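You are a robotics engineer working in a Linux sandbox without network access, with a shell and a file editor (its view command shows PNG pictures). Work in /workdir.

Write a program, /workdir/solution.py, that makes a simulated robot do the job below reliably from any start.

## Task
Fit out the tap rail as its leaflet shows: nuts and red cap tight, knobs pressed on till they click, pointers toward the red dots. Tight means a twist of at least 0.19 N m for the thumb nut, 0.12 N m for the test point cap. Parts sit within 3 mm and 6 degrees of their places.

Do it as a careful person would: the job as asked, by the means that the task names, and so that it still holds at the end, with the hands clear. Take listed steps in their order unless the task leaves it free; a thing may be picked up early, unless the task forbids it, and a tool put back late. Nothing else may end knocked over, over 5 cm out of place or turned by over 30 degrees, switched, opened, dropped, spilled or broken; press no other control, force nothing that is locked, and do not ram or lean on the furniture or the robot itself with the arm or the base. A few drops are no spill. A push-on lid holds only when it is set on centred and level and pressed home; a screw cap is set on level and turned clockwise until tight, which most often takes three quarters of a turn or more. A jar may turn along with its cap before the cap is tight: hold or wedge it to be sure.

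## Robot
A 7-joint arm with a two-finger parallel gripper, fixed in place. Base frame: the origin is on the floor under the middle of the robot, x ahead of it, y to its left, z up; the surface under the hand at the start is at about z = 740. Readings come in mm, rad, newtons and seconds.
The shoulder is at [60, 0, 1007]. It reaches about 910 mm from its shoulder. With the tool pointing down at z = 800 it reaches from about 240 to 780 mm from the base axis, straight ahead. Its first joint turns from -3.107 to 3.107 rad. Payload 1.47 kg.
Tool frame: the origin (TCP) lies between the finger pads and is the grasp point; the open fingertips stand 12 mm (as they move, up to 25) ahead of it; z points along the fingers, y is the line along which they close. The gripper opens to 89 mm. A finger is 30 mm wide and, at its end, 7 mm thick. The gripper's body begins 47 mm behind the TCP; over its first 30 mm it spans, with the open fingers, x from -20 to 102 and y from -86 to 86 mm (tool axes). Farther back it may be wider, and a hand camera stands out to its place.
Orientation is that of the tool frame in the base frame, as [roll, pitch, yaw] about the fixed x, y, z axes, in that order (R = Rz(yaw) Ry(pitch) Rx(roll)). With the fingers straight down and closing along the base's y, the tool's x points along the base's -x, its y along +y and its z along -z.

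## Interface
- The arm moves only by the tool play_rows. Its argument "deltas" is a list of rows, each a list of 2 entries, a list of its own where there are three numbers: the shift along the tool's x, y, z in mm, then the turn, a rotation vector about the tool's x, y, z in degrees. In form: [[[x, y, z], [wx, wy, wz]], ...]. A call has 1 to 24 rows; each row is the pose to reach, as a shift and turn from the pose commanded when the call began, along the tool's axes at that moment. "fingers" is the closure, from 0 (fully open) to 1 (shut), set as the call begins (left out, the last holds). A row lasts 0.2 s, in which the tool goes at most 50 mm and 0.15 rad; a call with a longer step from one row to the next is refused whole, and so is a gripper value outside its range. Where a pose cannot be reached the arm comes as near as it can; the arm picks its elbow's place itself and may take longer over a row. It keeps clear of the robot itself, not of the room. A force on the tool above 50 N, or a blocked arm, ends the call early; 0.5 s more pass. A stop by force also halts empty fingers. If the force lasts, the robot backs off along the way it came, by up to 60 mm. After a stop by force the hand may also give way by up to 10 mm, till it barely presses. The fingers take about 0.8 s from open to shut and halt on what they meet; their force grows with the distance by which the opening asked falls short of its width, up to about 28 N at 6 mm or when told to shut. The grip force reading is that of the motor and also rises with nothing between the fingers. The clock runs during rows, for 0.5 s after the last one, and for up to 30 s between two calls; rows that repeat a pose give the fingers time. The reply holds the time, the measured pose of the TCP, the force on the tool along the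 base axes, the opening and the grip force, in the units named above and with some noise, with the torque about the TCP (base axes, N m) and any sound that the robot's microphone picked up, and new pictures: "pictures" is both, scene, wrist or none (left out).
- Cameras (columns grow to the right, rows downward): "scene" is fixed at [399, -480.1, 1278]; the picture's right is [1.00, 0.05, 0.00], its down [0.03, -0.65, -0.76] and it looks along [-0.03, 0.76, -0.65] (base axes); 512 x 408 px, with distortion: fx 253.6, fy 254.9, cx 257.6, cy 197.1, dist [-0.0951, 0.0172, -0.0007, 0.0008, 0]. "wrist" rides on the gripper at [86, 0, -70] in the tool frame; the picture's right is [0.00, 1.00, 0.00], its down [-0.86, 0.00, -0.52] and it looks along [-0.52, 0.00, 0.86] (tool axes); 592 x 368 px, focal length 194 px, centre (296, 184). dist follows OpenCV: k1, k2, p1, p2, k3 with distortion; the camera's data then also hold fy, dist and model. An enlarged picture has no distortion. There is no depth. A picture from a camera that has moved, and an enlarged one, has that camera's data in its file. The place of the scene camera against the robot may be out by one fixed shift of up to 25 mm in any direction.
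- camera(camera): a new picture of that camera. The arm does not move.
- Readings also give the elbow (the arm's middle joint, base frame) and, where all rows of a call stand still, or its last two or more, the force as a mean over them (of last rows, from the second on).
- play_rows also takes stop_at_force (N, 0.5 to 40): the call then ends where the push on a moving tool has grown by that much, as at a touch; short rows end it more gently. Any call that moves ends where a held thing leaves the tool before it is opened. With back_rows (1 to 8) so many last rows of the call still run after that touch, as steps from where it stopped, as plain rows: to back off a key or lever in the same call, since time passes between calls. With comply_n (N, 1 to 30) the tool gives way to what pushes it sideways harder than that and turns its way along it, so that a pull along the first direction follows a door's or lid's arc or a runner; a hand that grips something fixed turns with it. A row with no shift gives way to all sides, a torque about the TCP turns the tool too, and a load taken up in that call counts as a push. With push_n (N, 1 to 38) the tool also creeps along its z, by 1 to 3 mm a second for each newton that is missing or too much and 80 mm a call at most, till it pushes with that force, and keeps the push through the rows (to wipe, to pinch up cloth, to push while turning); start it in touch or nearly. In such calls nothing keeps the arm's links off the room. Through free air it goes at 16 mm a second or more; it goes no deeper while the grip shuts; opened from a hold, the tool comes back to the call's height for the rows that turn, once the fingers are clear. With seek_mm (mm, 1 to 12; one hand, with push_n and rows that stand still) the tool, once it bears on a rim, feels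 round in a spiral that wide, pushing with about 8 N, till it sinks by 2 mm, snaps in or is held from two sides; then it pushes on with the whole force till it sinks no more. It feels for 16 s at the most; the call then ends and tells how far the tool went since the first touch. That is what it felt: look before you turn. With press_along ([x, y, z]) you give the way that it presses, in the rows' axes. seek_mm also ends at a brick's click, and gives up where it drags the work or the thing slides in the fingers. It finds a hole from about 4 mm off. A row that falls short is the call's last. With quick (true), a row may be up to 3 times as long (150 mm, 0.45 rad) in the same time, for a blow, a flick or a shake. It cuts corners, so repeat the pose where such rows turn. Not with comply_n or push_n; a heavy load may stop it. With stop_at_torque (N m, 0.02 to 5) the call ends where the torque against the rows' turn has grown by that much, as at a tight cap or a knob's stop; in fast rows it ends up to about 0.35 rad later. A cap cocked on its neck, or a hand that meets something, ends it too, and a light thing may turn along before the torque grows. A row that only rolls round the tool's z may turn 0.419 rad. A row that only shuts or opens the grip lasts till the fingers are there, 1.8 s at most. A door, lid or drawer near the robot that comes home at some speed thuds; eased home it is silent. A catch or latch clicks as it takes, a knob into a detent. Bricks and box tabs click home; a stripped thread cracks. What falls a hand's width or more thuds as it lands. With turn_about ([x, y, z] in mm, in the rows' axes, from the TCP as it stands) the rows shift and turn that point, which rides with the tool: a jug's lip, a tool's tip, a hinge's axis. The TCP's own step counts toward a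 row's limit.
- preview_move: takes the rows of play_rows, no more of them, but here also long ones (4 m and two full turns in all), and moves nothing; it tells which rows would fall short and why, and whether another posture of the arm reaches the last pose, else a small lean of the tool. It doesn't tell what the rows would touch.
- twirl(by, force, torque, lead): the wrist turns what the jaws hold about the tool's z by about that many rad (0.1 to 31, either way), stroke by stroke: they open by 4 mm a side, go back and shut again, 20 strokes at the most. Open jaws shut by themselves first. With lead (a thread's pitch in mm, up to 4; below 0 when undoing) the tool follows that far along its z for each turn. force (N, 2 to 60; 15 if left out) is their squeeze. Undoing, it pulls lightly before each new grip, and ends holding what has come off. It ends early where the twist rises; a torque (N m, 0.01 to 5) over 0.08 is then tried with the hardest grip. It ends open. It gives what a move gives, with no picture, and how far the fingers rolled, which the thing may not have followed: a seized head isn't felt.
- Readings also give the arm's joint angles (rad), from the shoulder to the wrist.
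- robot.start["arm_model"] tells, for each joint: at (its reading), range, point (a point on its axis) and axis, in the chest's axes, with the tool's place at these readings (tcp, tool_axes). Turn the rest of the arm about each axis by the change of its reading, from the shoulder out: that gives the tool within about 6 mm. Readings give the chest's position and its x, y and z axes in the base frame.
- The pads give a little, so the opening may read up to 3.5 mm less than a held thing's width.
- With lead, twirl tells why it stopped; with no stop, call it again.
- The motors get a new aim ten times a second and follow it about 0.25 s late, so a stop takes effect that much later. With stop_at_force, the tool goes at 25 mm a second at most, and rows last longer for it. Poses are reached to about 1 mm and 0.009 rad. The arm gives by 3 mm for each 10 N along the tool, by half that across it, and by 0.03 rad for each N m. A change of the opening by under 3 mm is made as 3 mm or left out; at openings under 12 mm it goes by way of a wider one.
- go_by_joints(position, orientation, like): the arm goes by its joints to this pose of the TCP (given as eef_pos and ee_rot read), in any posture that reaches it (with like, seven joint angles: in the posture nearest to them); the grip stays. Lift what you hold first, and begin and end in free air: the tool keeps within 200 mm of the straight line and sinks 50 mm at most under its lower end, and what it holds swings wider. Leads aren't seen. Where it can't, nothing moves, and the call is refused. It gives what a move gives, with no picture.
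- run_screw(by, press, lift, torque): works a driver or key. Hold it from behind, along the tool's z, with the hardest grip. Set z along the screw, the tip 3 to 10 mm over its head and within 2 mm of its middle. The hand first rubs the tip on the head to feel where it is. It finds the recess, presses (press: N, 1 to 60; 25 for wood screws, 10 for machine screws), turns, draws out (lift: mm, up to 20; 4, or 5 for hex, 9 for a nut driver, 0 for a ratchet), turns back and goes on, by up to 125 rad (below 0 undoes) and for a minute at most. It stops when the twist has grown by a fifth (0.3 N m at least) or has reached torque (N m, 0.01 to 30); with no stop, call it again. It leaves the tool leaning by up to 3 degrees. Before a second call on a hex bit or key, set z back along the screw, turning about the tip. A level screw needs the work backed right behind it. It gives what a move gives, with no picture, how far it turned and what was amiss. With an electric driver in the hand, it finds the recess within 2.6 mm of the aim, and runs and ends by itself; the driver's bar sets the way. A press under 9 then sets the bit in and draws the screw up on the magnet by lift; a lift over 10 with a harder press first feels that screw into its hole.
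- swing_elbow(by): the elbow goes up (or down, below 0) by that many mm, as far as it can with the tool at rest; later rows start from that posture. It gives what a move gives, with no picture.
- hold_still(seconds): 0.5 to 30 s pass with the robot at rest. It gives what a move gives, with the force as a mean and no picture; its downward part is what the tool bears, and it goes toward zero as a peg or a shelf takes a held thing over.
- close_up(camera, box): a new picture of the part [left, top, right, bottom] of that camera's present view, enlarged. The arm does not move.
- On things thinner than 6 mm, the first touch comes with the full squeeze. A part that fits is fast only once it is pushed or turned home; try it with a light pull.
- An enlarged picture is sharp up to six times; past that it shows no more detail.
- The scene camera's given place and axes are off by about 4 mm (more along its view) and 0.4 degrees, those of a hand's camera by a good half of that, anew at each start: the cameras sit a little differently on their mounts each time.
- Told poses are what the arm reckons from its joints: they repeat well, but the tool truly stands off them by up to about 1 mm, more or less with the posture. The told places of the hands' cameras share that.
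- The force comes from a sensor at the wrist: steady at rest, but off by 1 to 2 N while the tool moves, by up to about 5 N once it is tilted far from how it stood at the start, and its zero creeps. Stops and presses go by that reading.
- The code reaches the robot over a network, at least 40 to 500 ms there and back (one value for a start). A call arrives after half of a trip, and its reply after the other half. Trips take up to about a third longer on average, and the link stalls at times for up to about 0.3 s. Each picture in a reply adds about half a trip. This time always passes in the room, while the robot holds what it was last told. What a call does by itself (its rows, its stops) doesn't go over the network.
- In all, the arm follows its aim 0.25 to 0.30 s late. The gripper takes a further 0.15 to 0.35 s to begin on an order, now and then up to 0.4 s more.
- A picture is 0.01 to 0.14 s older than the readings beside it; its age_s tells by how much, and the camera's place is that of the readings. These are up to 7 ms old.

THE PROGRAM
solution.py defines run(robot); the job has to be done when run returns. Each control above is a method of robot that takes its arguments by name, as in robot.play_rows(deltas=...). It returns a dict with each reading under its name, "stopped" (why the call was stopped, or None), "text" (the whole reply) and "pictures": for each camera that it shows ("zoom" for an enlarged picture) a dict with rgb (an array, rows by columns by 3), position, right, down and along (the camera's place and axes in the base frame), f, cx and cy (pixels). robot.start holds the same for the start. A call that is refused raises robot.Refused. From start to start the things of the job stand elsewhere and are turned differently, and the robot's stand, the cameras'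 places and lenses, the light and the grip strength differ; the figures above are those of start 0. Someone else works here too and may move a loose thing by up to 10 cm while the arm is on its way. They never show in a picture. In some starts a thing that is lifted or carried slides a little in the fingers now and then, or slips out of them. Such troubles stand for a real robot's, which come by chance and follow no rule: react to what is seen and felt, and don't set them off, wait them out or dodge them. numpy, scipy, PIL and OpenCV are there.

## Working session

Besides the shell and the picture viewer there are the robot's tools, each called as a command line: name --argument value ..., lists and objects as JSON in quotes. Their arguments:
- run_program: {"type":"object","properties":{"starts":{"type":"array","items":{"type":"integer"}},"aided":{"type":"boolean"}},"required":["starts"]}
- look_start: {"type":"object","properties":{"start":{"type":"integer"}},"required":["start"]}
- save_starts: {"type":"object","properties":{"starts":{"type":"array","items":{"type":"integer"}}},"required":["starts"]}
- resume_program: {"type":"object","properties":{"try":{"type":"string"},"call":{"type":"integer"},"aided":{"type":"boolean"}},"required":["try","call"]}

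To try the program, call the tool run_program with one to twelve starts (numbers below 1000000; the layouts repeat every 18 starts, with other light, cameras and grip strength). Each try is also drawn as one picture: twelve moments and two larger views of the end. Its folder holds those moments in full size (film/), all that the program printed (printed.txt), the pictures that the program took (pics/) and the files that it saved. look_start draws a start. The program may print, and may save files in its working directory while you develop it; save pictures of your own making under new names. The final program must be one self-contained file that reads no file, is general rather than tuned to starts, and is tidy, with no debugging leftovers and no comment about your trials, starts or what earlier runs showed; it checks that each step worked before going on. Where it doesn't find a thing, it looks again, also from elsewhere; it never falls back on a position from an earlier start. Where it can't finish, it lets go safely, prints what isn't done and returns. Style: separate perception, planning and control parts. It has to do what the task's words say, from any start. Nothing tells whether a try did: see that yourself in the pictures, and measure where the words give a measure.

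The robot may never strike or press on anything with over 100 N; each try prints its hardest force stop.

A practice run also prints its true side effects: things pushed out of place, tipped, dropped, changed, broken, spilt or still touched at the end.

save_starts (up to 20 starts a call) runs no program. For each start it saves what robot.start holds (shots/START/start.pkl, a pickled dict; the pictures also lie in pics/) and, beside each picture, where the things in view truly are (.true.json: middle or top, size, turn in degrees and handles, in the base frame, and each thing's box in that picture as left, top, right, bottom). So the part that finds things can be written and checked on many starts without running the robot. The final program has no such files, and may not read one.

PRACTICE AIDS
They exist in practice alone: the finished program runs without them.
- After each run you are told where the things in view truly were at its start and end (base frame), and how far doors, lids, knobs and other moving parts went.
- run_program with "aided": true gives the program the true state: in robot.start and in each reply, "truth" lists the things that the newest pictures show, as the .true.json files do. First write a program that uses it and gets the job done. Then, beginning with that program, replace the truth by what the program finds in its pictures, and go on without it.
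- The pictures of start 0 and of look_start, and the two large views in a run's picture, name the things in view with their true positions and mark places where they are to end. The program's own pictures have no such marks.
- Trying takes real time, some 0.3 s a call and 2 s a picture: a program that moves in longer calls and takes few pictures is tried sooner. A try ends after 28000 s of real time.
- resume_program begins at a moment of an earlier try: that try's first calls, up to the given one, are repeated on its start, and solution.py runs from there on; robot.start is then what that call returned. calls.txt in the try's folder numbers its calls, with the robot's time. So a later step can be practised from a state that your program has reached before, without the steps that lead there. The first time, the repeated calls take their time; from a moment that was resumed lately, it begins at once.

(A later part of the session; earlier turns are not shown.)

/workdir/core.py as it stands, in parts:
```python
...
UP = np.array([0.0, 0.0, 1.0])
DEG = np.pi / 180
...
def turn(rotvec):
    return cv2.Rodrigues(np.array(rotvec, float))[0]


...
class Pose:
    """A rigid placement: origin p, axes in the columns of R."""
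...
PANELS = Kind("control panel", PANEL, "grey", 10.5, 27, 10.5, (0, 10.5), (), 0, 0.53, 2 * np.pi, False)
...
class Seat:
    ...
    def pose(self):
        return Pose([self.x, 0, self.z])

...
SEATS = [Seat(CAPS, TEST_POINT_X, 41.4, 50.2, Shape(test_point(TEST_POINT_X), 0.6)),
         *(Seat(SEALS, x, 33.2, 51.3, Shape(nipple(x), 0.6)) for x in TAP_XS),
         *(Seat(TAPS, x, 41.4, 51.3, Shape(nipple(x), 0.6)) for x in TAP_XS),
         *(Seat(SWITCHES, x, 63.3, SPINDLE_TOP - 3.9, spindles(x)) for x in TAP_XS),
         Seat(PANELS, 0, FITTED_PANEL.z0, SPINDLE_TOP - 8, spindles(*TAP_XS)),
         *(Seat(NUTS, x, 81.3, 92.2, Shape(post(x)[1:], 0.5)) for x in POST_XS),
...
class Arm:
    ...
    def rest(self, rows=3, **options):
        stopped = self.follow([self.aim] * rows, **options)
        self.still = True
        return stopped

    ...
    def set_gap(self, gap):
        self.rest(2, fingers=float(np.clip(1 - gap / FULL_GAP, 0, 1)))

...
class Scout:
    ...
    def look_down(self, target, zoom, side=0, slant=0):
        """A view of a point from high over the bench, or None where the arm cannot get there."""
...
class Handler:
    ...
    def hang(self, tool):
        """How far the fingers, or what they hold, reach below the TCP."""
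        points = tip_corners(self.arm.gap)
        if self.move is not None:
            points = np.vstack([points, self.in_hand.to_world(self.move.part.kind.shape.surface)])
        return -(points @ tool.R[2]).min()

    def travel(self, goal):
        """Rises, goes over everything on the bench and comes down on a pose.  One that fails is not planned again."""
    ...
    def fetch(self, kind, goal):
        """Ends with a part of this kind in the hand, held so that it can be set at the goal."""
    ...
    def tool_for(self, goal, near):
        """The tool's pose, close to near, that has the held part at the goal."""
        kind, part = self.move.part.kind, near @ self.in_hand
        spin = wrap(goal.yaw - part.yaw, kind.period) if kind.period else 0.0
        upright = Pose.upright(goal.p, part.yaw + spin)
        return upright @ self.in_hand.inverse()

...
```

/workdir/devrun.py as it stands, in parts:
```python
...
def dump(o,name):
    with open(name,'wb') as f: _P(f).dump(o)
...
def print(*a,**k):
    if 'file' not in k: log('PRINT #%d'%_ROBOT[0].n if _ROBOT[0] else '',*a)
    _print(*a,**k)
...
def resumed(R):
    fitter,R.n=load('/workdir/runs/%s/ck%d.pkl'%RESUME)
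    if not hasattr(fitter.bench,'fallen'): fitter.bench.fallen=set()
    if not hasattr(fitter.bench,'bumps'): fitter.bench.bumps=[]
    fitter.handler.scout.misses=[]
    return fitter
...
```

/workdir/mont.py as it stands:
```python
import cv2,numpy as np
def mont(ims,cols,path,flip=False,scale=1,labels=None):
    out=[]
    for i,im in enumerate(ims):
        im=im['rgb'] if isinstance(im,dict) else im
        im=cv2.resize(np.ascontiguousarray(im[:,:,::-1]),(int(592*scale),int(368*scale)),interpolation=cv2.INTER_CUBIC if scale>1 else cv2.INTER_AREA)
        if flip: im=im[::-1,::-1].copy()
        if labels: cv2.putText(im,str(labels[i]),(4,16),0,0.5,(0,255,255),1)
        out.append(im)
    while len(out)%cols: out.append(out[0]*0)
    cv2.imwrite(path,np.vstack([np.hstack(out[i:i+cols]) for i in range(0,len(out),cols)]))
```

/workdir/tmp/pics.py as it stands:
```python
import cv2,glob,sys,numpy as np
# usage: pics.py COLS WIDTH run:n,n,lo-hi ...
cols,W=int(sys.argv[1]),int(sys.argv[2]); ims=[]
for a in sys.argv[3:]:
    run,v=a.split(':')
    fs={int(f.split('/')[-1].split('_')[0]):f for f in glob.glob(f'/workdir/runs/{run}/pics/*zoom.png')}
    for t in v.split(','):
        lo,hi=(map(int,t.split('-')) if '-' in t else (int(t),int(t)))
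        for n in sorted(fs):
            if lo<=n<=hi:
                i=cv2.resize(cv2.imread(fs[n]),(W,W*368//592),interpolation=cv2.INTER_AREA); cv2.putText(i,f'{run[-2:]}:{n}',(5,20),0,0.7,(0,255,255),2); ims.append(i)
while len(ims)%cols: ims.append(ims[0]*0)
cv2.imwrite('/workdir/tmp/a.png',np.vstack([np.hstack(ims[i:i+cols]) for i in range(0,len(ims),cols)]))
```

View /workdir/tmp/a.png

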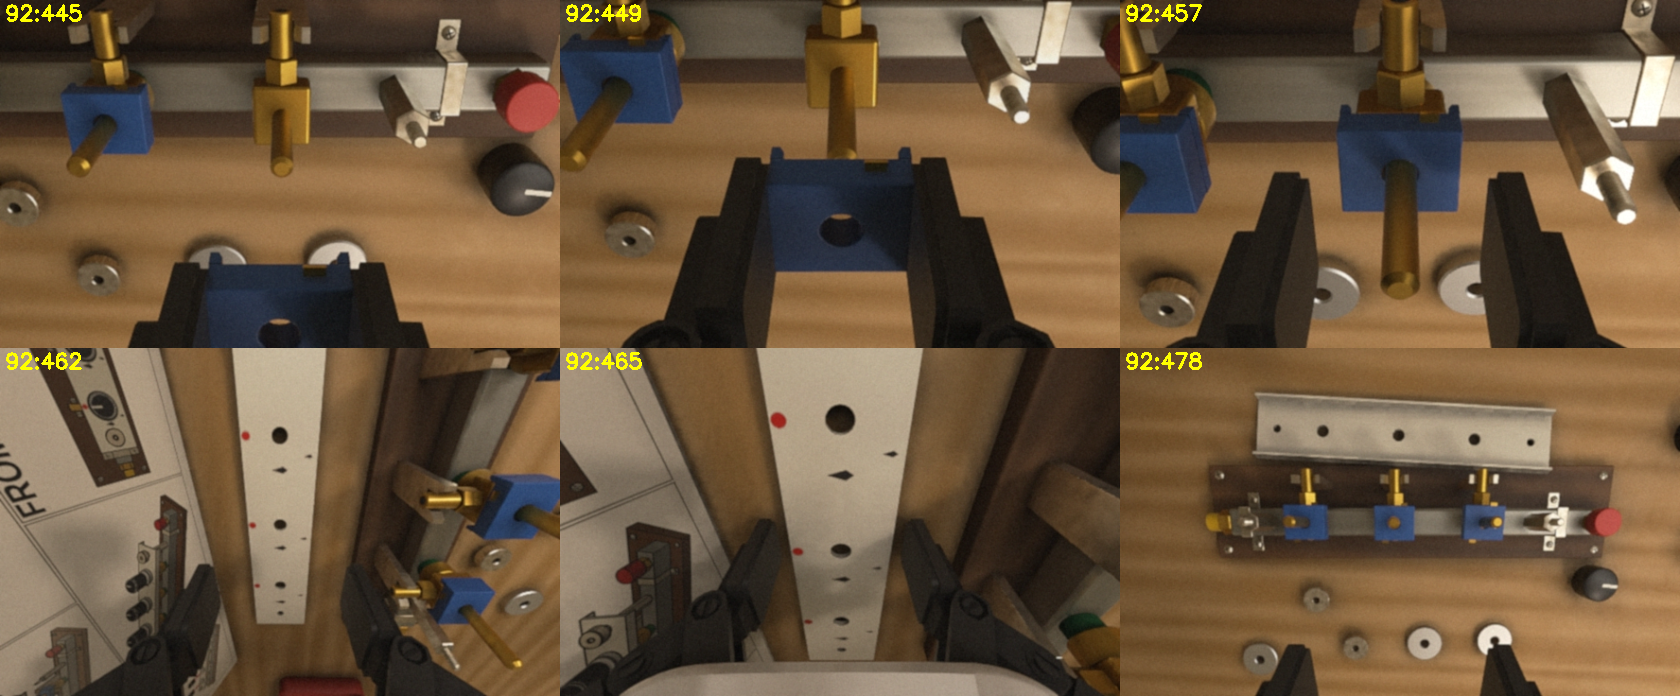

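```bash
cd /workdir; ./py tmp/pics.py 4 440 054_start93:384-391,408-411,423-431,456-465,476-488,500-524,549-555,584-591
```

```text
(no output)
```

View /workdir/tmp/a.png

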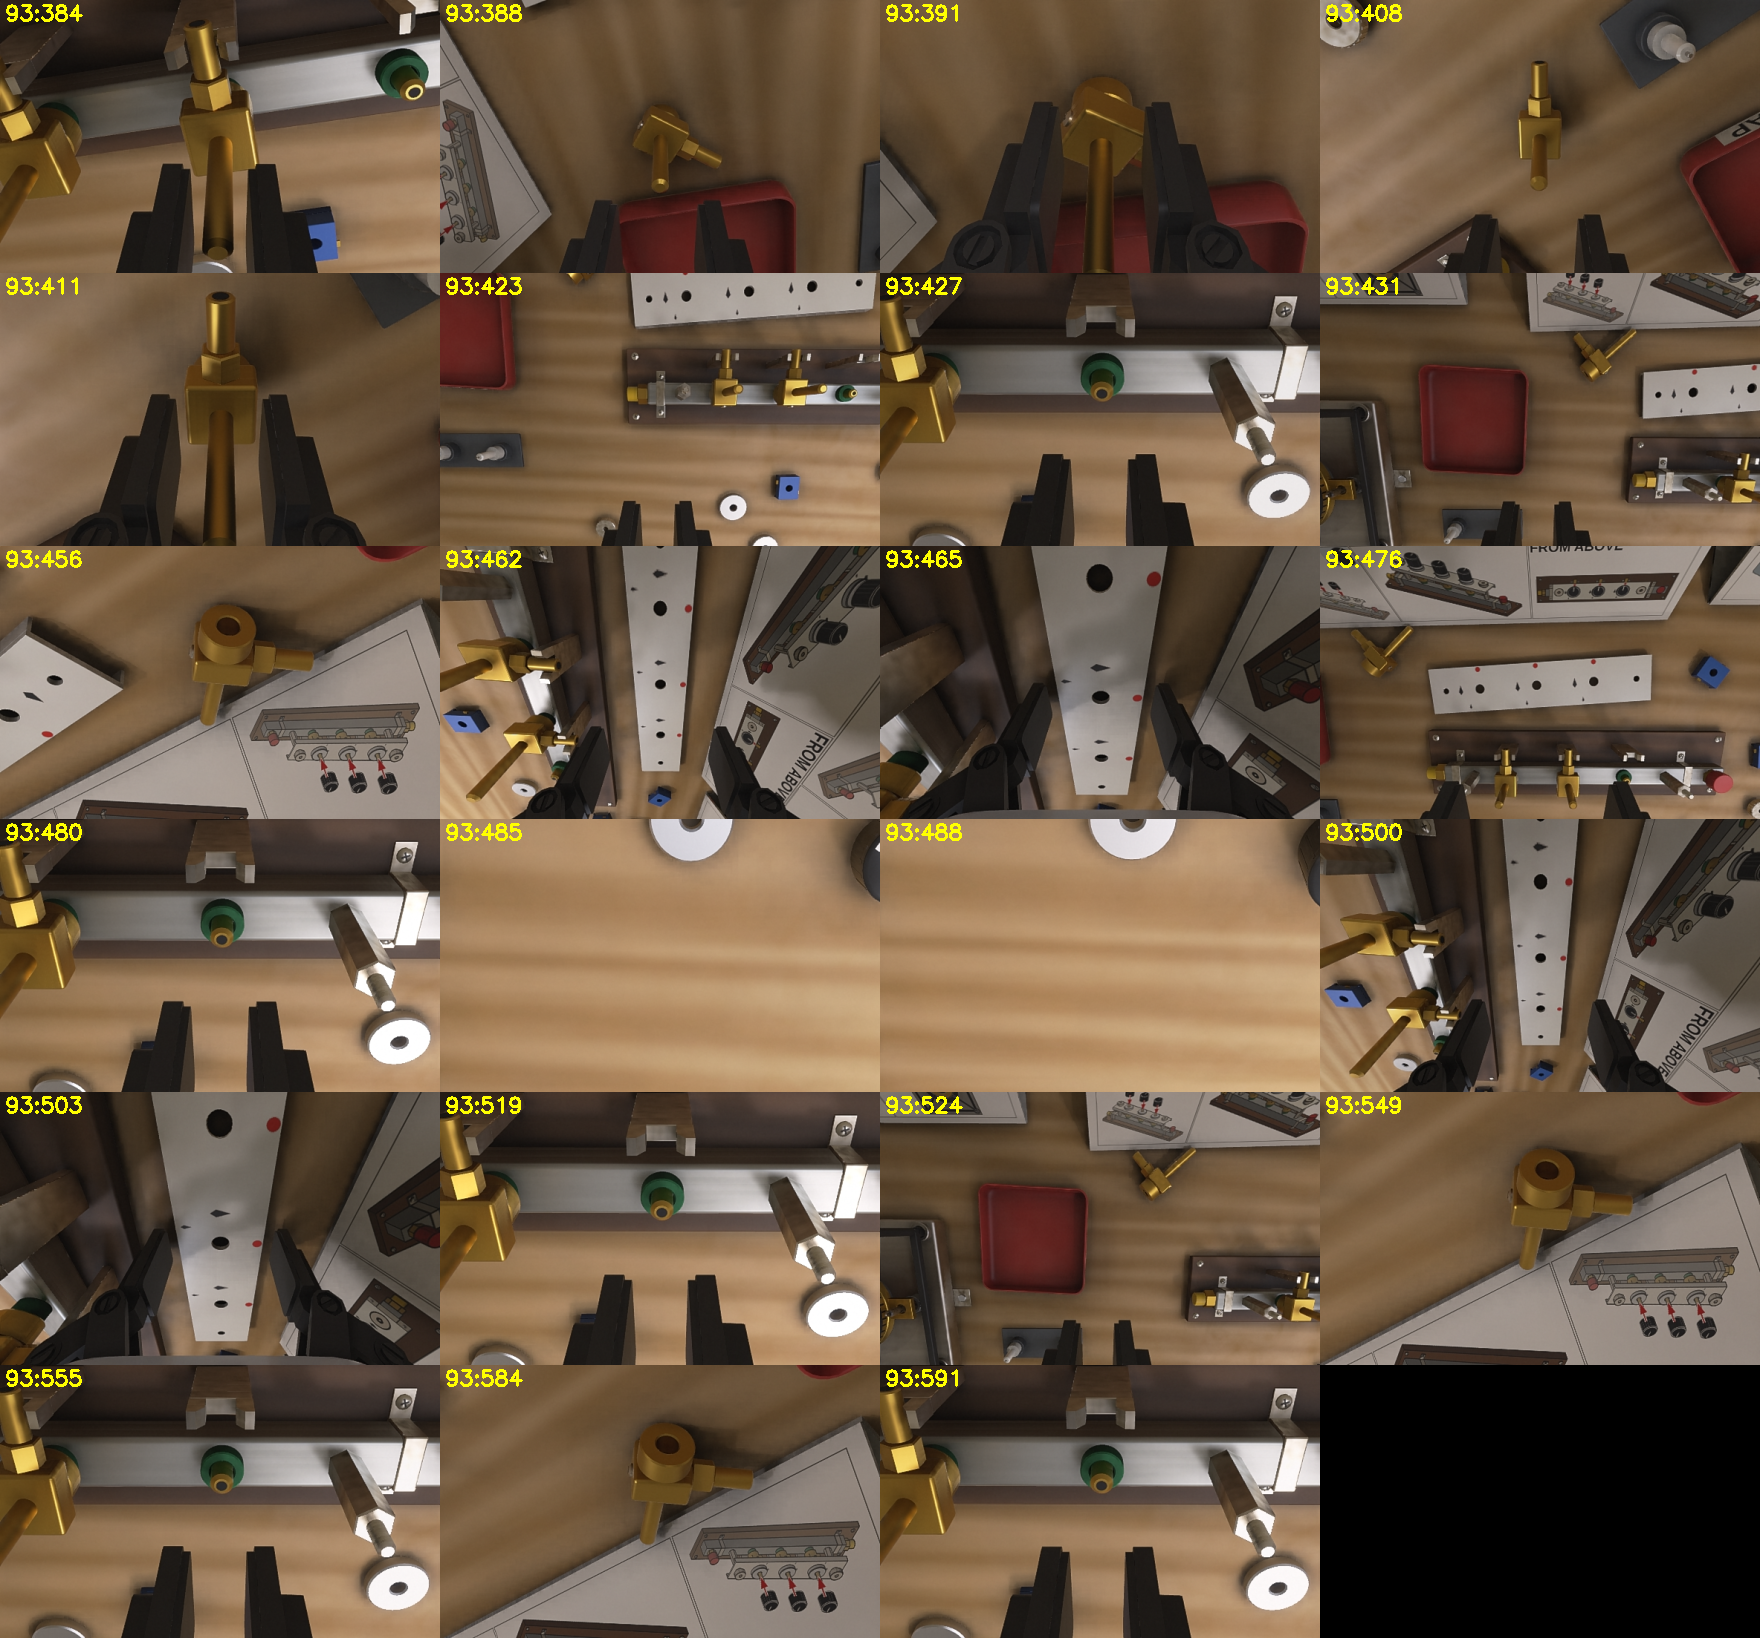

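```bash
cd /workdir; cp solution.py tmp/final_v6.py; echo "" > exp.py; ./mkexp; tail -3 runs/054_start86/printed.txt; grep -n -i "stop\|force" runs/054_start86/calls.txt | head
```

```text
The tap rail is fitted out.
```

run_program --starts '[92,93,86]'

```text
start 92: the program ran to its end; ended at 1609 s after 784 calls; force stops 1, the hardest at 58 N; side effects: none; picture: runs/055_start92/film.png
truly, at the start (base frame, mm): tap seal middle [300.0, -460.0, 744.0], turned 41.0 degrees; gas tap middle [401.0, -563.0, 776.0], turned 103.0 degrees; spark switch middle [172.0, -480.0, 746.0], turned -139.0 degrees; bezel middle [312.0, -398.0, 744.0], turned -104.0 degrees; tap seal middle [384.0, -333.0, 744.0], turned 32.0 degrees; gas tap middle [167.0, -346.0, 776.0], turned -49.0 degrees; spark switch middle [-47.0, -695.0, 746.0], turned 143.0 degrees; bezel middle [60.0, -420.0, 744.0], turned 165.0 degrees; tap seal middle [434.0, -635.0, 744.0], turned 168.0 degrees; gas tap middle [486.0, -396.0, 776.0], turned -40.0 degrees; spark switch middle [-126.0, -684.0, 746.0], turned 168.0 degrees; bezel middle [135.0, -417.0, 744.0], turned 84.0 degrees; control panel middle [202.0, -664.0, 745.0], turned 179.0 degrees; control knob middle [-116.0, -623.0, 753.0], turned -33.0 degrees; control knob middle [-147.0, -516.0, 753.0], turned 45.0 degrees; control knob middle [-35.0, -483.0, 753.0], turned 84.0 degrees
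truly, at the end (base frame, mm): gas tap middle [165.0, -557.0, 818.0], turned 179.0 degrees; bezel middle [165.0, -543.0, 826.0], turned 99.0 degrees; gas tap middle [95.0, -557.0, 818.0], turned 180.0 degrees; bezel middle [235.0, -543.0, 826.0], turned -115.0 degrees; gas tap middle [235.0, -557.0, 818.0], turned -180.0 degrees; bezel middle [95.0, -543.0, 826.0], turned 44.0 degrees; control panel middle [160.0, -543.0, 816.0], turned 180.0 degrees; control knob middle [165.0, -543.0, 847.0], turned -180.0 degrees; control knob middle [95.0, -543.0, 847.0], turned 178.0 degrees; control knob middle [235.0, -543.0, 847.0], turned -178.0 degrees; thumb nut middle [43.0, -543.0, 829.0], turned -140.0 degrees; thumb nut middle [277.0, -543.0, 829.0], turned -9.0 degrees; test point cap middle [-13.0, -543.0, 790.0], turned 89.0 degrees; tap rail leaflet middle [213.0, -828.0, 873.0], turned -179.0 degrees; tin leaflet middle [-210.0, -842.0, 873.0], turned 180.0 degrees; orange t-shirt middle [-306.0, -601.0, 773.0], its own corners (two of the hem, then the upper outer ends) [[-313.0, -520.0, 741.0], [-301.0, -592.0, 741.0], [-407.0, -646.0, 741.0], [-231.0, -544.0, 741.0]], the middle of its top edge [-329.0, -686.0, 743.0], 21% lying open
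red cap at x = 178 on the rail: the red cap is not between the fingers
bezel at x = 0 on the rail: the arm did not arrive: stopped in row 12: the held thing left the tool; the commanded pose is now the measured one
The tap rail is fitted out.

start 93: the program ran to its end; ended at 2095 s after 845 calls; force stops 0; side effects: none; picture: runs/055_start93/film.png
truly, at the start (base frame, mm): tap seal middle [541.0, 147.0, 744.0], turned -170.0 degrees; gas tap middle [308.0, 187.0, 776.0], turned 110.0 degrees; spark switch middle [476.0, 82.0, 746.0], turned -179.0 degrees; bezel middle [386.0, 103.0, 744.0], turned 167.0 degrees; tap seal middle [521.0, 358.0, 744.0], turned 154.0 degrees; gas tap middle [533.0, 237.0, 776.0], turned 110.0 degrees; spark switch middle [614.0, -149.0, 746.0], turned 8.0 degrees; bezel middle [497.0, -58.0, 744.0], turned -111.0 degrees; tap seal middle [370.0, 228.0, 744.0], turned 55.0 degrees; gas tap middle [661.0, 376.0, 776.0], turned 47.0 degrees; spark switch middle [718.0, -61.0, 746.0], turned 58.0 degrees; bezel middle [446.0, 152.0, 744.0], turned 6.0 degrees; control panel middle [705.0, 147.0, 745.0], turned -86.0 degrees; control knob middle [673.0, -170.0, 753.0], turned 178.0 degrees; control knob middle [481.0, -147.0, 753.0], turned -33.0 degrees; control knob middle [748.0, -177.0, 753.0], turned 134.0 degrees
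truly, at the end (base frame, mm): gas tap middle [607.0, 185.0, 818.0], turned -90.0 degrees; bezel middle [594.0, 115.0, 826.0], turned 157.0 degrees; gas tap middle [607.0, 115.0, 818.0], turned -91.0 degrees; bezel middle [594.0, 185.0, 826.0], turned -51.0 degrees; gas tap middle [607.0, 45.0, 818.0], turned -90.0 degrees; bezel middle [593.0, 45.0, 826.0], turned -49.0 degrees; control panel middle [593.0, 110.0, 816.0], turned -90.0 degrees; control knob middle [593.0, 115.0, 847.0], turned -90.0 degrees; control knob middle [593.0, 185.0, 847.0], turned -90.0 degrees; control knob middle [593.0, 45.0, 847.0], turned -94.0 degrees; thumb nut middle [593.0, 227.0, 829.0], turned -63.0 degrees; thumb nut middle [593.0, -7.0, 829.0], turned 176.0 degrees; test point cap middle [593.0, -63.0, 790.0], turned 165.0 degrees; tap rail leaflet middle [869.0, 210.0, 873.0], turned -88.0 degrees; tin leaflet middle [892.0, -260.0, 873.0], turned -90.0 degrees; orange t-shirt middle [651.0, -356.0, 773.0], its own corners (two of the hem, then the upper outer ends) [[570.0, -363.0, 741.0], [642.0, -350.0, 741.0], [696.0, -457.0, 741.0], [594.0, -280.0, 741.0]], the middle of its top edge [736.0, -378.0, 743.0], 21% lying open
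seal at x = 0 on the rail: the seal is not between the fingers
seal at x = 70 on the rail: it is not in its place
spark switch at x = 0 on the rail: the arm did not arrive: stopped in row 4: the held thing left the tool; the commanded pose is now the measured one
bezel at x = 70 on the rail: the arm did not arrive: stopped in row 12: the held thing left the tool; the commanded pose is now the measured one
knob at x = 70 on the rail: it is not in its place
The tap rail is fitted out.

start 86: the program ran to its end; ended at 1527 s after 746 calls; force stops 0; side effects: none; picture: runs/055_start86/film.png
truly, at the start (base frame, mm): tap seal middle [582.0, 278.0, 744.0], turned 85.0 degrees; gas tap middle [455.0, 159.0, 776.0], turned 68.0 degrees; spark switch middle [556.0, -163.0, 746.0], turned 85.0 degrees; bezel middle [495.0, 40.0, 744.0], turned 88.0 degrees; tap seal middle [573.0, 43.0, 744.0], turned -43.0 degrees; gas tap middle [732.0, 258.0, 776.0], turned -113.0 degrees; spark switch middle [733.0, -188.0, 746.0], turned 88.0 degrees; bezel middle [549.0, -78.0, 744.0], turned -36.0 degrees; tap seal middle [365.0, 96.0, 744.0], turned -32.0 degrees; gas tap middle [663.0, 217.0, 776.0], turned -30.0 degrees; spark switch middle [571.0, -224.0, 746.0], turned 151.0 degrees; bezel middle [653.0, -232.0, 744.0], turned 76.0 degrees; control panel middle [790.0, 53.0, 745.0], turned -89.0 degrees; control knob middle [790.0, -146.0, 753.0], turned -19.0 degrees; control knob middle [538.0, -296.0, 753.0], turned -156.0 degrees; control knob middle [780.0, -259.0, 753.0], turned -31.0 degrees
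truly, at the end (base frame, mm): gas tap middle [657.0, 85.0, 818.0], turned -90.0 degrees; bezel middle [644.0, -54.0, 826.0], turned 77.0 degrees; gas tap middle [658.0, -55.0, 818.0], turned -90.0 degrees; bezel middle [644.0, 85.0, 826.0], turned 154.0 degrees; gas tap middle [657.0, 15.0, 818.0], turned -90.0 degrees; bezel middle [643.0, 15.0, 826.0], turned 136.0 degrees; control panel middle [644.0, 11.0, 816.0], turned -90.0 degrees; control knob middle [643.0, 15.0, 847.0], turned -90.0 degrees; control knob middle [643.0, 85.0, 847.0], turned -91.0 degrees; control knob middle [644.0, -55.0, 847.0], turned -89.0 degrees; thumb nut middle [643.0, -107.0, 829.0], turned -63.0 degrees; thumb nut middle [643.0, 127.0, 829.0], turned -1.0 degrees; test point cap middle [643.0, -163.0, 790.0], turned -104.0 degrees; tap rail leaflet middle [942.0, 60.0, 873.0], turned -90.0 degrees; tin leaflet middle [942.0, -360.0, 873.0], turned -90.0 degrees; orange t-shirt middle [701.0, -456.0, 773.0], its own corners (two of the hem, then the upper outer ends) [[620.0, -463.0, 741.0], [692.0, -450.0, 741.0], [746.0, -557.0, 741.0], [644.0, -380.0, 741.0]], the middle of its top edge [786.0, -478.0, 743.0], 21% lying open
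The tap rail is fitted out.
```

```bash
cd /workdir; grep -n -B4 -A4 "STOP.*50 N\|STOP.*force" runs/055_start92/log.txt | cut -c1-220 | head -40; echo; grep -h "press " runs/055_*/log.txt | cut -c1-100 | head -30; sed -n 425,445p runs/054_start92/calls.txt; sed -n 470,490p runs/054_start93/calls.txt | tr '\n' ';'
```

```text
54-   feel met at [0.18 0.33 3.25] [ 0.43 -0.27 -0.41] [0.   0.12 0.  ]
55-   insert [-0.15 -0.29 15.35]
56-   feel met at [ 0.11  0.06 19.68] [-0.27  0.38  0.49] [-0.04  0.07 -0.01]
57-   press 26 over floor 9.78 left [0.93 0.78 2.09]
58:    STOP #247 play_rows stopped in row 4: the force on the tool passed its limit at 58 N (the readings are from after the stop); the commanded pose is now the measured one
59-   press 43 over floor 0.18 left [-2.42  7.63 43.65]
60-   sight_seated 0.67 [ 0.13  0.14 -0.59] -0.0
61-SEAT 4 tap at x = -70 on the rail call 251 t 457.7 real 408 j [-1.36  0.41 -0.15  1.92  0.09  0.82 -0.87]
62-   next_move tap direct tilt 0 -> 0 grip 8+18 lean 0 -> 0 clear 60.0 22.75

   press 26 over floor 1.72 left [0.36 0.5  0.63]
   press 26 over floor 3.09 left [ 2.61  0.72 -0.64]
   press 26 over floor 1.64 left [-0.34 -0.37  1.06]
   press 46 over floor 3.6 left [-0.08  0.2   0.54]
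   press 46 over floor 3.25 left [0.83 0.05 2.34]
   press 46 over floor 2.74 left [0.17 0.   0.96]
   press 26 over floor 2.61 left [ 0.26 -0.08  0.42]
   press 26 over floor 2.36 left [-0.06  0.52  0.98]
   press 26 over floor 9.78 left [0.93 0.78 2.09]
   press 43 over floor 0.18 left [-2.42  7.63 43.65]
   press 24 over floor -1.52 left [0.32 0.03 0.09]
   press 46 over floor 2.74 left [ 0.68 -0.27  0.89]
   press 46 over floor 3.24 left [-0.15 -0.3   1.08]
   press 46 over floor 2.54 left [0.58 0.19 1.22]
   press 26 over floor 1.92 left [0.01 0.06 0.71]
   press 26 over floor 2.13 left [ 1.65  1.76 -0.43]
   press 26 over floor 9.61 left [0.09 0.14 0.01]
   press 43 over floor 5.61 left [ 0.09 -0.16  0.11]
   press 26 over floor 1.81 left [-0.14 -0.11  0.75]
   press 46 over floor 3.17 left [-0.37 -0.64  1.09]
   press 46 over floor 2.54 left [-0.29  0.08  1.04]
   press 24 over floor -0.47 left [0.32 0.26 0.18]
   press 46 over floor 2.83 left [-0.09 -0.06  0.95]
425 710.6 s close_up
426 712.9 s play_rows
427 713.9 s play_rows
428 714.9 s play_rows
429 716.4 s play_rows
430 718.5 s play_rows
431 721.1 s play_rows
432 723.3 s play_rows
433 725.1 s play_rows
434 725.9 s play_rows
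435 728.2 s go_by_joints
436 728.9 s play_rows
437 729.0 s close_up
438 733.1 s go_by_joints
439 734.5 s play_rows
440 735.5 s play_rows
441 735.5 s close_up
442 736.8 s play_rows
443 739.5 s go_by_joints
444 740.3 s play_rows
445 740.3 s close_up
470 1067.2 s play_rows;471 1069.3 s play_rows;472 1069.8 s close_up;473 1071.8 s play_rows;474 1073.7 s go_by_joints;475 1074.8 s play_rows;476 1075.2 s close_up;477 1077.3 s go_by_joints;478 1078.4 s play_rows;479 1078.8 s close_up;480 1081.2 s go_by_joints;481 1082.3 s play_rows;482 1082.7 s close_up;483 1084.9 s go_by_joints;484 1086.1 s play_rows;485 1086.4 s close_up;486 1089.0 s go_by_joints;487 1090.1 s play_rows;488 1090.5 s close_up;489 1093.5 s go_by_joints;490 1095.5 s play_rows;
```

```bash
cd /workdir; cat > tmp/callof.py <<'EOF'
import glob,sys
run=sys.argv[1]
pics=sorted(int(f.split('/')[-1].split('_')[0]) for f in glob.glob(f'/workdir/runs/{run}/pics/*zoom.png'))
calls=[l.split() for l in open(f'/workdir/runs/{run}/calls.txt')]
cl=[int(c[0]) for c in calls if c[-1]=='close_up']
for n in sys.argv[2:]: print(n,'-> call',cl[pics.index(int(n))])
EOF
python3 tmp/callof.py 054_start93 411 423 456; python3 tmp/callof.py 054_start92 465 478; grep SEAT runs/055_start93/log.txt | sed -n 6,12p | cut -c1-90; cat py; sed -n 1,40p dev.py
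```

```text
411 -> call 369
423 -> call 380
456 -> call 412
465 -> call 425
478 -> call 437
SEAT 5 tap at x = 0 on the rail call 300 t 655.8 real 554 j [ 0.43  0.42 -0.12  1.79  0.06
SEAT 6 tap at x = 70 on the rail call 326 t 707.6 real 593 j [ 0.38  0.36 -0.18  1.89  0.0
SEAT 7 spark switch at x = -70 on the rail call 370 t 799.5 real 656 j [ 0.24  0.33 -0.17 
SEAT 8 spark switch at x = 0 on the rail call 395 t 848.4 real 690 j [ 0.39  0.43 -0.06  1
SEAT 9 spark switch at x = 70 on the rail call 468 t 1042.3 real 886 j [-0.06  0.38  0.3  
SEAT 10 control panel at x = 0 on the rail call 496 t 1101.3 real 933 j [-0.14  0.34  0.24
SEAT 11 thumb nut at x = -112 on the rail call 518 t 1145.9 real 969 j [ 0.19  0.36  0.01 
#!/bin/bash
PYTHONPATH=/workdir:$PYTHONPATH exec python3 "$@"
import pickle,cv2,numpy as np
np.set_printoptions(precision=2,suppress=True,linewidth=170)
from mont import mont
def overlay(view,shape,pose,screen=None,crop=True,col=(0,255,0),size=(592,368),outl=None):
    import core
    pts,px,n=core.outline_in(view,shape,pose)
    if crop and len(px):
        lo,hi=px.min(0)-12,px.max(0)+12
    else: lo,hi=np.zeros(2),view.size.astype(float)
    s=min(size[0]/(hi[0]-lo[0]),size[1]/(hi[1]-lo[1])); c=(lo+hi)/2
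    M=np.array([[s,0,size[0]/2-s*c[0]],[0,s,size[1]/2-s*c[1]]])
    im=cv2.warpAffine(view.rgb,M,size,flags=cv2.INTER_CUBIC)
    im=(255*(im/255.)**0.75).astype(np.uint8)
    for q in px@M[:,:2].T+M[:,2]:
        cv2.circle(im,(int(q[0]*8),int(q[1]*8)),8,col,-1,cv2.LINE_AA,3)
    return im
def sheet(ims,cols,path,labels=None):
    ims=[np.ascontiguousarray(i[:,:,::-1]) for i in ims]
    if labels:
        for i,l in zip(ims,labels): cv2.putText(i,str(l),(3,13),0,0.42,(0,255,255),1,cv2.LINE_AA)
    while len(ims)%cols: ims.append(ims[0]*0)
    cv2.imwrite(path,np.vstack([np.hstack(ims[i:i+cols]) for i in range(0,len(ims),cols)]))
```

```bash
cd /workdir; grep "SEAT 10" runs/055_*/log.txt | cut -c1-110; cat > exp.py <<'EOF'
def drop_panel(f, rng):
    h,arm,b=f.handler,f.arm,f.bench
    seat=SEATS[10]; h.fetch(PANELS,b.rail@seat.pose)
    tool=h.tool_for(b.rail@seat.pose,h.move.leave)
    off=b.rail.R@np.array([rng.uniform(-40,40),rng.choice([-1,1,1])*rng.uniform(3,55),0])
    goal=Pose(tool.p+off,turn(UP*rng.uniform(-1,1)*rng.choice([6,25])*DEG)@tool.R); goal.p[2]=b.level+135+h.hang(goal)
    h.travel(goal); log('DROP',off,goal.yaw-tool.yaw)
    arm.set_gap(75); h.move=None; arm.rest(8)
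def run(robot):
    R=_ROBOT[0]=Spy(robot); _LOG[0]=open('log.txt','w'); _T0[0]=_time.time()
    globals()['RESUME']=('055_start93',10)
    f=resumed(R); seed=int(_time.time()*1000)%100000; log('seed',seed)
    drop_panel(f,np.random.default_rng(seed))
    s=f.handler.scout; p=np.r_[f.arm.pose.p[:2],f.bench.level+30]
    views=[s.look_down(p,1.8,*way) for way in s.ALL_ROUND]
    dump((f,p,views),'case.pkl')
EOF
./mkexp
```

```text
runs/055_start86/log.txt:SEAT 10 control panel at x = 0 on the rail call 404 t 686.9 real 588 j [-0.08  0.49 -
runs/055_start92/log.txt:SEAT 10 control panel at x = 0 on the rail call 427 t 742.4 real 635 j [-1.39  0.37 -
runs/055_start93/log.txt:SEAT 10 control panel at x = 0 on the rail call 496 t 1101.3 real 933 j [-0.14  0.34 
```

resume_program --try "055_start93" --call 496

```text
start 93: the program ran to its end; ended at 1153 s after 27 calls; force stops 0; side effects: none; picture: runs/056_start93/film.png
truly, at the start (base frame, mm): tap seal middle [541.0, 147.0, 744.0], turned -170.0 degrees; gas tap middle [308.0, 187.0, 776.0], turned 110.0 degrees; spark switch middle [476.0, 82.0, 746.0], turned -179.0 degrees; bezel middle [386.0, 103.0, 744.0], turned 167.0 degrees; tap seal middle [521.0, 358.0, 744.0], turned 154.0 degrees; gas tap middle [533.0, 237.0, 776.0], turned 110.0 degrees; spark switch middle [614.0, -149.0, 746.0], turned 8.0 degrees; bezel middle [497.0, -58.0, 744.0], turned -111.0 degrees; tap seal middle [370.0, 228.0, 744.0], turned 55.0 degrees; gas tap middle [661.0, 376.0, 776.0], turned 47.0 degrees; spark switch middle [718.0, -61.0, 746.0], turned 58.0 degrees; bezel middle [446.0, 152.0, 744.0], turned 6.0 degrees; control panel middle [705.0, 147.0, 745.0], turned -86.0 degrees;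 control knob middle [673.0, -170.0, 753.0], turned 178.0 degrees; control knob middle [481.0, -147.0, 753.0], turned -33.0 degrees; control knob middle [748.0, -177.0, 753.0], turned 134.0 degrees
truly, at the end (base frame, mm):
```

resume_program --try "055_start93" --call 496

```text
start 93: the program crashed; ended at 1128 s after 12 calls; force stops 0; side effects: none; picture: runs/057_start93/film.png
truly, at the start (base frame, mm): tap seal middle [541.0, 147.0, 744.0], turned -170.0 degrees; gas tap middle [308.0, 187.0, 776.0], turned 110.0 degrees; spark switch middle [476.0, 82.0, 746.0], turned -179.0 degrees; bezel middle [386.0, 103.0, 744.0], turned 167.0 degrees; tap seal middle [521.0, 358.0, 744.0], turned 154.0 degrees; gas tap middle [533.0, 237.0, 776.0], turned 110.0 degrees; spark switch middle [614.0, -149.0, 746.0], turned 8.0 degrees; bezel middle [497.0, -58.0, 744.0], turned -111.0 degrees; tap seal middle [370.0, 228.0, 744.0], turned 55.0 degrees; gas tap middle [661.0, 376.0, 776.0], turned 47.0 degrees; spark switch middle [718.0, -61.0, 746.0], turned 58.0 degrees; bezel middle [446.0, 152.0, 744.0], turned 6.0 degrees; control panel middle [705.0, 147.0, 745.0], turned -86.0 degrees; control knob middle [673.0, -170.0, 753.0], turned 178.0 degrees; control knob middle [481.0, -147.0, 753.0], turned -33.0 degrees; control knob middle [748.0, -177.0, 753.0], turned 134.0 degrees
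truly, at the end (base frame, mm): gas tap middle [607.0, 185.0, 818.0], turned -90.0 degrees; spark switch middle [594.0, 185.0, 811.0], turned 90.0 degrees; bezel middle [386.0, 103.0, 744.0], turned 167.0 degrees; gas tap middle [607.0, 115.0, 818.0], turned -90.0 degrees; spark switch middle [593.0, 115.0, 810.0], turned 90.0 degrees; bezel middle [497.0, -58.0, 744.0], turned -111.0 degrees; tap seal middle [593.0, 185.0, 778.0], turned 68.0 degrees; gas tap middle [607.0, 45.0, 818.0], turned -90.0 degrees; spark switch middle [592.0, 45.0, 810.0], turned -90.0 degrees; bezel middle [446.0, 152.0, 744.0], turned 6.0 degrees; control panel middle [710.0, 147.0, 745.0], turned -85.0 degrees; control knob middle [673.0, -170.0, 753.0], turned 178.0 degrees; control knob middle [481.0, -147.0, 753.0], turned -33.0 degrees; control knob middle [748.0, -177.0, 753.0], turned 134.0 degrees; thumb nut middle [538.0, -153.0, 747.0], turned -173.0 degrees; thumb nut middle [418.0, 324.0, 747.0], turned 157.0 degrees
Traceback (most recent call last):
  File "solution.py", line 2333, in run
    drop_panel(f,np.random.default_rng(seed))
    ~~~~~~~~~~^^^^^^^^^^^^^^^^^^^^^^^^^^^^^^^
  File "solution.py", line 2327, in drop_panel
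    h.travel(goal); log('DROP',off,goal.yaw-tool.yaw)
    ~~~~~~~~^^^^^^
  File "solution.py", line 1849, in travel
    arm.go(between(arm.aim, up, 30) + path + between(over, goal, 30))
    ~~~~~~^^^^^^^^^^^^^^^^^^^^^^^^^^^^^^^^^^^^^^^^^^^^^^^^^^^^^^^^^^^
  File "solution.py", line 1538, in go
    raise Setback(f"the arm did not arrive: {stopped or 'out of reach'}")
<run_path>.Setback: the arm did not arrive: stopped in row 4: the held thing left the tool; the commanded pose is now the measured one
```

resume_program --try "055_start93" --call 496

```text
start 93: the program ran to its end; ended at 1156 s after 27 calls; force stops 0; side effects: none; picture: runs/058_start93/film.png
truly, at the start (base frame, mm): tap seal middle [541.0, 147.0, 744.0], turned -170.0 degrees; gas tap middle [308.0, 187.0, 776.0], turned 110.0 degrees; spark switch middle [476.0, 82.0, 746.0], turned -179.0 degrees; bezel middle [386.0, 103.0, 744.0], turned 167.0 degrees; tap seal middle [521.0, 358.0, 744.0], turned 154.0 degrees; gas tap middle [533.0, 237.0, 776.0], turned 110.0 degrees; spark switch middle [614.0, -149.0, 746.0], turned 8.0 degrees; bezel middle [497.0, -58.0, 744.0], turned -111.0 degrees; tap seal middle [370.0, 228.0, 744.0], turned 55.0 degrees; gas tap middle [661.0, 376.0, 776.0], turned 47.0 degrees; spark switch middle [718.0, -61.0, 746.0], turned 58.0 degrees; bezel middle [446.0, 152.0, 744.0], turned 6.0 degrees; control panel middle [705.0, 147.0, 745.0], turned -86.0 degrees; control knob middle [673.0, -170.0, 753.0], turned 178.0 degrees; control knob middle [481.0, -147.0, 753.0], turned -33.0 degrees; control knob middle [748.0, -177.0, 753.0], turned 134.0 degrees
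truly, at the end (base frame, mm):
```

resume_program --try "055_start93" --call 496

```text
start 93: the program ran to its end; ended at 1155 s after 27 calls; force stops 0; side effects: none; picture: runs/059_start93/film.png
truly, at the start (base frame, mm): tap seal middle [541.0, 147.0, 744.0], turned -170.0 degrees; gas tap middle [308.0, 187.0, 776.0], turned 110.0 degrees; spark switch middle [476.0, 82.0, 746.0], turned -179.0 degrees; bezel middle [386.0, 103.0, 744.0], turned 167.0 degrees; tap seal middle [521.0, 358.0, 744.0], turned 154.0 degrees; gas tap middle [533.0, 237.0, 776.0], turned 110.0 degrees; spark switch middle [614.0, -149.0, 746.0], turned 8.0 degrees; bezel middle [497.0, -58.0, 744.0], turned -111.0 degrees; tap seal middle [370.0, 228.0, 744.0], turned 55.0 degrees; gas tap middle [661.0, 376.0, 776.0], turned 47.0 degrees; spark switch middle [718.0, -61.0, 746.0], turned 58.0 degrees; bezel middle [446.0, 152.0, 744.0], turned 6.0 degrees; control panel middle [705.0, 147.0, 745.0], turned -86.0 degrees; control knob middle [673.0, -170.0, 753.0], turned 178.0 degrees; control knob middle [481.0, -147.0, 753.0], turned -33.0 degrees; control knob middle [748.0, -177.0, 753.0], turned 134.0 degrees
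truly, at the end (base frame, mm): tap seal middle [594.0, 45.0, 778.0], turned -137.0 degrees; gas tap middle [607.0, 185.0, 818.0], turned -89.0 degrees; spark switch middle [592.0, 185.0, 811.0], turned 91.0 degrees; bezel middle [386.0, 103.0, 744.0], turned 167.0 degrees; tap seal middle [593.0, 115.0, 778.0], turned 163.0 degrees; gas tap middle [607.0, 115.0, 818.0], turned -90.0 degrees; spark switch middle [592.0, 115.0, 810.0], turned 87.0 degrees; bezel middle [497.0, -58.0, 744.0], turned -111.0 degrees; gas tap middle [607.0, 45.0, 818.0], turned -89.0 degrees; spark switch middle [592.0, 45.0, 811.0], turned -88.0 degrees; bezel middle [446.0, 152.0, 744.0], turned 6.0 degrees; control panel middle [721.0, 156.0, 745.0], turned -78.0 degrees; control knob middle [673.0, -170.0, 753.0], turned 178.0 degrees; control knob middle [481.0, -147.0, 753.0], turned -33.0 degrees; control knob middle [748.0, -177.0, 753.0], turned 134.0 degrees; thumb nut middle [538.0, -153.0, 747.0], turned -173.0 degrees
```

resume_program --try "055_start93" --call 496

```text
start 93: the program ran to its end; ended at 1154 s after 27 calls; force stops 0; side effects: none; picture: runs/060_start93/film.png
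truly, at the start (base frame, mm): tap seal middle [541.0, 147.0, 744.0], turned -170.0 degrees; gas tap middle [308.0, 187.0, 776.0], turned 110.0 degrees; spark switch middle [476.0, 82.0, 746.0], turned -179.0 degrees; bezel middle [386.0, 103.0, 744.0], turned 167.0 degrees; tap seal middle [521.0, 358.0, 744.0], turned 154.0 degrees; gas tap middle [533.0, 237.0, 776.0], turned 110.0 degrees; spark switch middle [614.0, -149.0, 746.0], turned 8.0 degrees; bezel middle [497.0, -58.0, 744.0], turned -111.0 degrees; tap seal middle [370.0, 228.0, 744.0], turned 55.0 degrees; gas tap middle [661.0, 376.0, 776.0], turned 47.0 degrees; spark switch middle [718.0, -61.0, 746.0], turned 58.0 degrees; bezel middle [446.0, 152.0, 744.0], turned 6.0 degrees; control panel middle [705.0, 147.0, 745.0], turned -86.0 degrees; control knob middle [673.0, -170.0, 753.0], turned 178.0 degrees; control knob middle [481.0, -147.0, 753.0], turned -33.0 degrees; control knob middle [748.0, -177.0, 753.0], turned 134.0 degrees
truly, at the end (base frame, mm): tap seal middle [594.0, 45.0, 778.0], turned -137.0 degrees; gas tap middle [607.0, 185.0, 818.0], turned -90.0 degrees; spark switch middle [594.0, 185.0, 810.0], turned 91.0 degrees; bezel middle [386.0, 103.0, 744.0], turned 167.0 degrees; tap seal middle [593.0, 115.0, 778.0], turned 163.0 degrees; gas tap middle [607.0, 115.0, 818.0], turned -89.0 degrees; spark switch middle [593.0, 115.0, 811.0], turned 90.0 degrees; bezel middle [497.0, -58.0, 744.0], turned -111.0 degrees; gas tap middle [607.0, 45.0, 818.0], turned -90.0 degrees; spark switch middle [592.0, 45.0, 810.0], turned -90.0 degrees; bezel middle [446.0, 152.0, 744.0], turned 6.0 degrees; control panel middle [523.0, 138.0, 745.0], turned -88.0 degrees; control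 knob middle [673.0, -170.0, 753.0], turned 178.0 degrees; control knob middle [481.0, -147.0, 753.0], turned -33.0 degrees; control knob middle [748.0, -177.0, 753.0], turned 134.0 degrees; thumb nut middle [538.0, -153.0, 747.0], turned -173.0 degrees
```

```bash
cd /workdir; sed -i "s/('055_start93',10)/('055_start92',10)/" exp.py; ./mkexp; grep -H "seed\|DROP" runs/05[6-9]*/log.txt runs/06*/log.txt
```

```text
runs/056_start93/log.txt:seed 46766
runs/056_start93/log.txt:DROP [ 45.66 -35.11   0.  ] -0.06
runs/057_start93/log.txt:seed 34746
runs/058_start93/log.txt:seed 86336
runs/058_start93/log.txt:DROP [-48.31 -39.83   0.  ] -0.38
runs/059_start93/log.txt:seed 47029
runs/059_start93/log.txt:DROP [13.81 16.77  0.  ] -0.1
runs/060_start93/log.txt:seed 8917
runs/060_start93/log.txt:DROP [-6.43 22.14  0.  ] 0.01
```

resume_program --try "055_start92" --call 427

```text
start 92: the program ran to its end; ended at 785 s after 27 calls; force stops 1, the hardest at 58 N; side effects: none; picture: runs/061_start92/film.png
truly, at the start (base frame, mm): tap seal middle [300.0, -460.0, 744.0], turned 41.0 degrees; gas tap middle [401.0, -563.0, 776.0], turned 103.0 degrees; spark switch middle [172.0, -480.0, 746.0], turned -139.0 degrees; bezel middle [312.0, -398.0, 744.0], turned -104.0 degrees; tap seal middle [384.0, -333.0, 744.0], turned 32.0 degrees; gas tap middle [167.0, -346.0, 776.0], turned -49.0 degrees; spark switch middle [-47.0, -695.0, 746.0], turned 143.0 degrees; bezel middle [60.0, -420.0, 744.0], turned 165.0 degrees; tap seal middle [434.0, -635.0, 744.0], turned 168.0 degrees; gas tap middle [486.0, -396.0, 776.0], turned -40.0 degrees; spark switch middle [-126.0, -684.0, 746.0], turned 168.0 degrees; bezel middle [135.0, -417.0, 744.0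], turned 84.0 degrees; control panel middle [202.0, -664.0, 745.0], turned 179.0 degrees; control knob middle [-116.0, -623.0, 753.0], turned -33.0 degrees; control knob middle [-147.0, -516.0, 753.0], turned 45.0 degrees; control knob middle [-35.0, -483.0, 753.0], turned 84.0 degrees
truly, at the end (base frame, mm): gas tap middle [165.0, -557.0, 818.0], turned 179.0 degrees; spark switch middle [95.0, -543.0, 811.0], turned 0.0 degrees; bezel middle [312.0, -398.0, 744.0], turned -104.0 degrees; tap seal middle [165.0, -544.0, 778.0], turned 32.0 degrees; gas tap middle [95.0, -557.0, 818.0], turned 180.0 degrees; spark switch middle [165.0, -542.0, 810.0], turned -1.0 degrees; bezel middle [60.0, -420.0, 744.0], turned 165.0 degrees; tap seal middle [95.0, -543.0, 778.0], turned -168.0 degrees; gas tap middle [235.0, -557.0, 818.0], turned -180.0 degrees; spark switch middle [235.0, -542.0, 810.0], turned 180.0 degrees; bezel middle [135.0, -417.0, 744.0], turned 84.0 degrees; control panel middle [204.0, -654.0, 745.0], turned -172.0 degrees; control knob middle [-116.0, -623.0, 753.0], turned -33.0 degrees; control knob middle [-147.0, -516.0, 753.0], turned 45.0 degrees; control knob middle [-35.0, -483.0, 753.0], turned 84.0 degrees; thumb nut middle [246.0, -466.0, 747.0], turned -40.0 degrees
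```

resume_program --try "055_start92" --call 427

```text
start 92: the program crashed; ended at 763 s after 11 calls; force stops 0; side effects: none; picture: runs/062_start92/film.png
truly, at the start (base frame, mm): tap seal middle [300.0, -460.0, 744.0], turned 41.0 degrees; gas tap middle [401.0, -563.0, 776.0], turned 103.0 degrees; spark switch middle [172.0, -480.0, 746.0], turned -139.0 degrees; bezel middle [312.0, -398.0, 744.0], turned -104.0 degrees; tap seal middle [384.0, -333.0, 744.0], turned 32.0 degrees; gas tap middle [167.0, -346.0, 776.0], turned -49.0 degrees; spark switch middle [-47.0, -695.0, 746.0], turned 143.0 degrees; bezel middle [60.0, -420.0, 744.0], turned 165.0 degrees; tap seal middle [434.0, -635.0, 744.0], turned 168.0 degrees; gas tap middle [486.0, -396.0, 776.0], turned -40.0 degrees; spark switch middle [-126.0, -684.0, 746.0], turned 168.0 degrees; bezel middle [135.0, -417.0, 744.0], turned 84.0 degrees; control panel middle [202.0, -664.0, 745.0], turned 179.0 degrees; control knob middle [-116.0, -623.0, 753.0], turned -33.0 degrees; control knob middle [-147.0, -516.0, 753.0], turned 45.0 degrees; control knob middle [-35.0, -483.0, 753.0], turned 84.0 degrees
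truly, at the end (base frame, mm): tap seal middle [235.0, -544.0, 778.0], turned 72.0 degrees; gas tap middle [165.0, -557.0, 818.0], turned 180.0 degrees; spark switch middle [95.0, -543.0, 811.0], turned 0.0 degrees; bezel middle [312.0, -398.0, 744.0], turned -104.0 degrees; tap seal middle [165.0, -544.0, 778.0], turned 32.0 degrees; gas tap middle [95.0, -557.0, 818.0], turned 180.0 degrees; spark switch middle [165.0, -543.0, 810.0], turned 0.0 degrees; bezel middle [60.0, -420.0, 744.0], turned 165.0 degrees; tap seal middle [95.0, -543.0, 778.0], turned -168.0 degrees; gas tap middle [235.0, -557.0, 818.0], turned -180.0 degrees; spark switch middle [235.0, -543.0, 811.0], turned -180.0 degrees; bezel middle [135.0, -417.0, 744.0], turned 84.0 degrees; control panel middle [202.0, -660.0, 745.0], turned 178.0 degrees; control knob middle [-116.0, -623.0, 753.0], turned -33.0 degrees; control knob middle [-147.0, -516.0, 753.0], turned 45.0 degrees; control knob middle [-35.0, -483.0, 753.0], turned 84.0 degrees
Traceback (most recent call last):
  File "solution.py", line 2333, in run
    drop_panel(f,np.random.default_rng(seed))
    ~~~~~~~~~~^^^^^^^^^^^^^^^^^^^^^^^^^^^^^^^
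  File "solution.py", line 2323, in drop_panel
    seat=SEATS[10]; h.fetch(PANELS,b.rail@seat.pose)
                    ~~~~~~~^^^^^^^^^^^^^^^^^^^^^^^^^
  File "solution.py", line 1863, in fetch
    if self.pick(move):
       ~~~~~~~~~^^^^^^
  File "solution.py", line 1886, in pick
    self.grasp(replace(move, part=seen, take=take), [view])
    ~~~~~~~~~~^^^^^^^^^^^^^^^^^^^^^^^^^^^^^^^^^^^^^^^^^^^^^
  File "solution.py", line 2253, in g
    r=f(*a,**k)
  File "solution.py", line 1910, in grasp
    arm.line(move.take.raised(Planner.APPROACH), 15)
    ~~~~~~~~^^^^^^^^^^^^^^^^^^^^^^^^^^^^^^^^^^^^^^^^
  File "solution.py", line 1541, in line
    self.go(between(self.aim, goal, step))
    ~~~~~~~^^^^^^^^^^^^^^^^^^^^^^^^^^^^^^^
  File "solution.py", line 1538, in go
    raise Setback(f"the arm did not arrive: {stopped or 'out of reach'}")
<run_path>.Setback: the arm did not arrive: stopped in row 5: the held thing left the tool; the commanded pose is now the measured one
```

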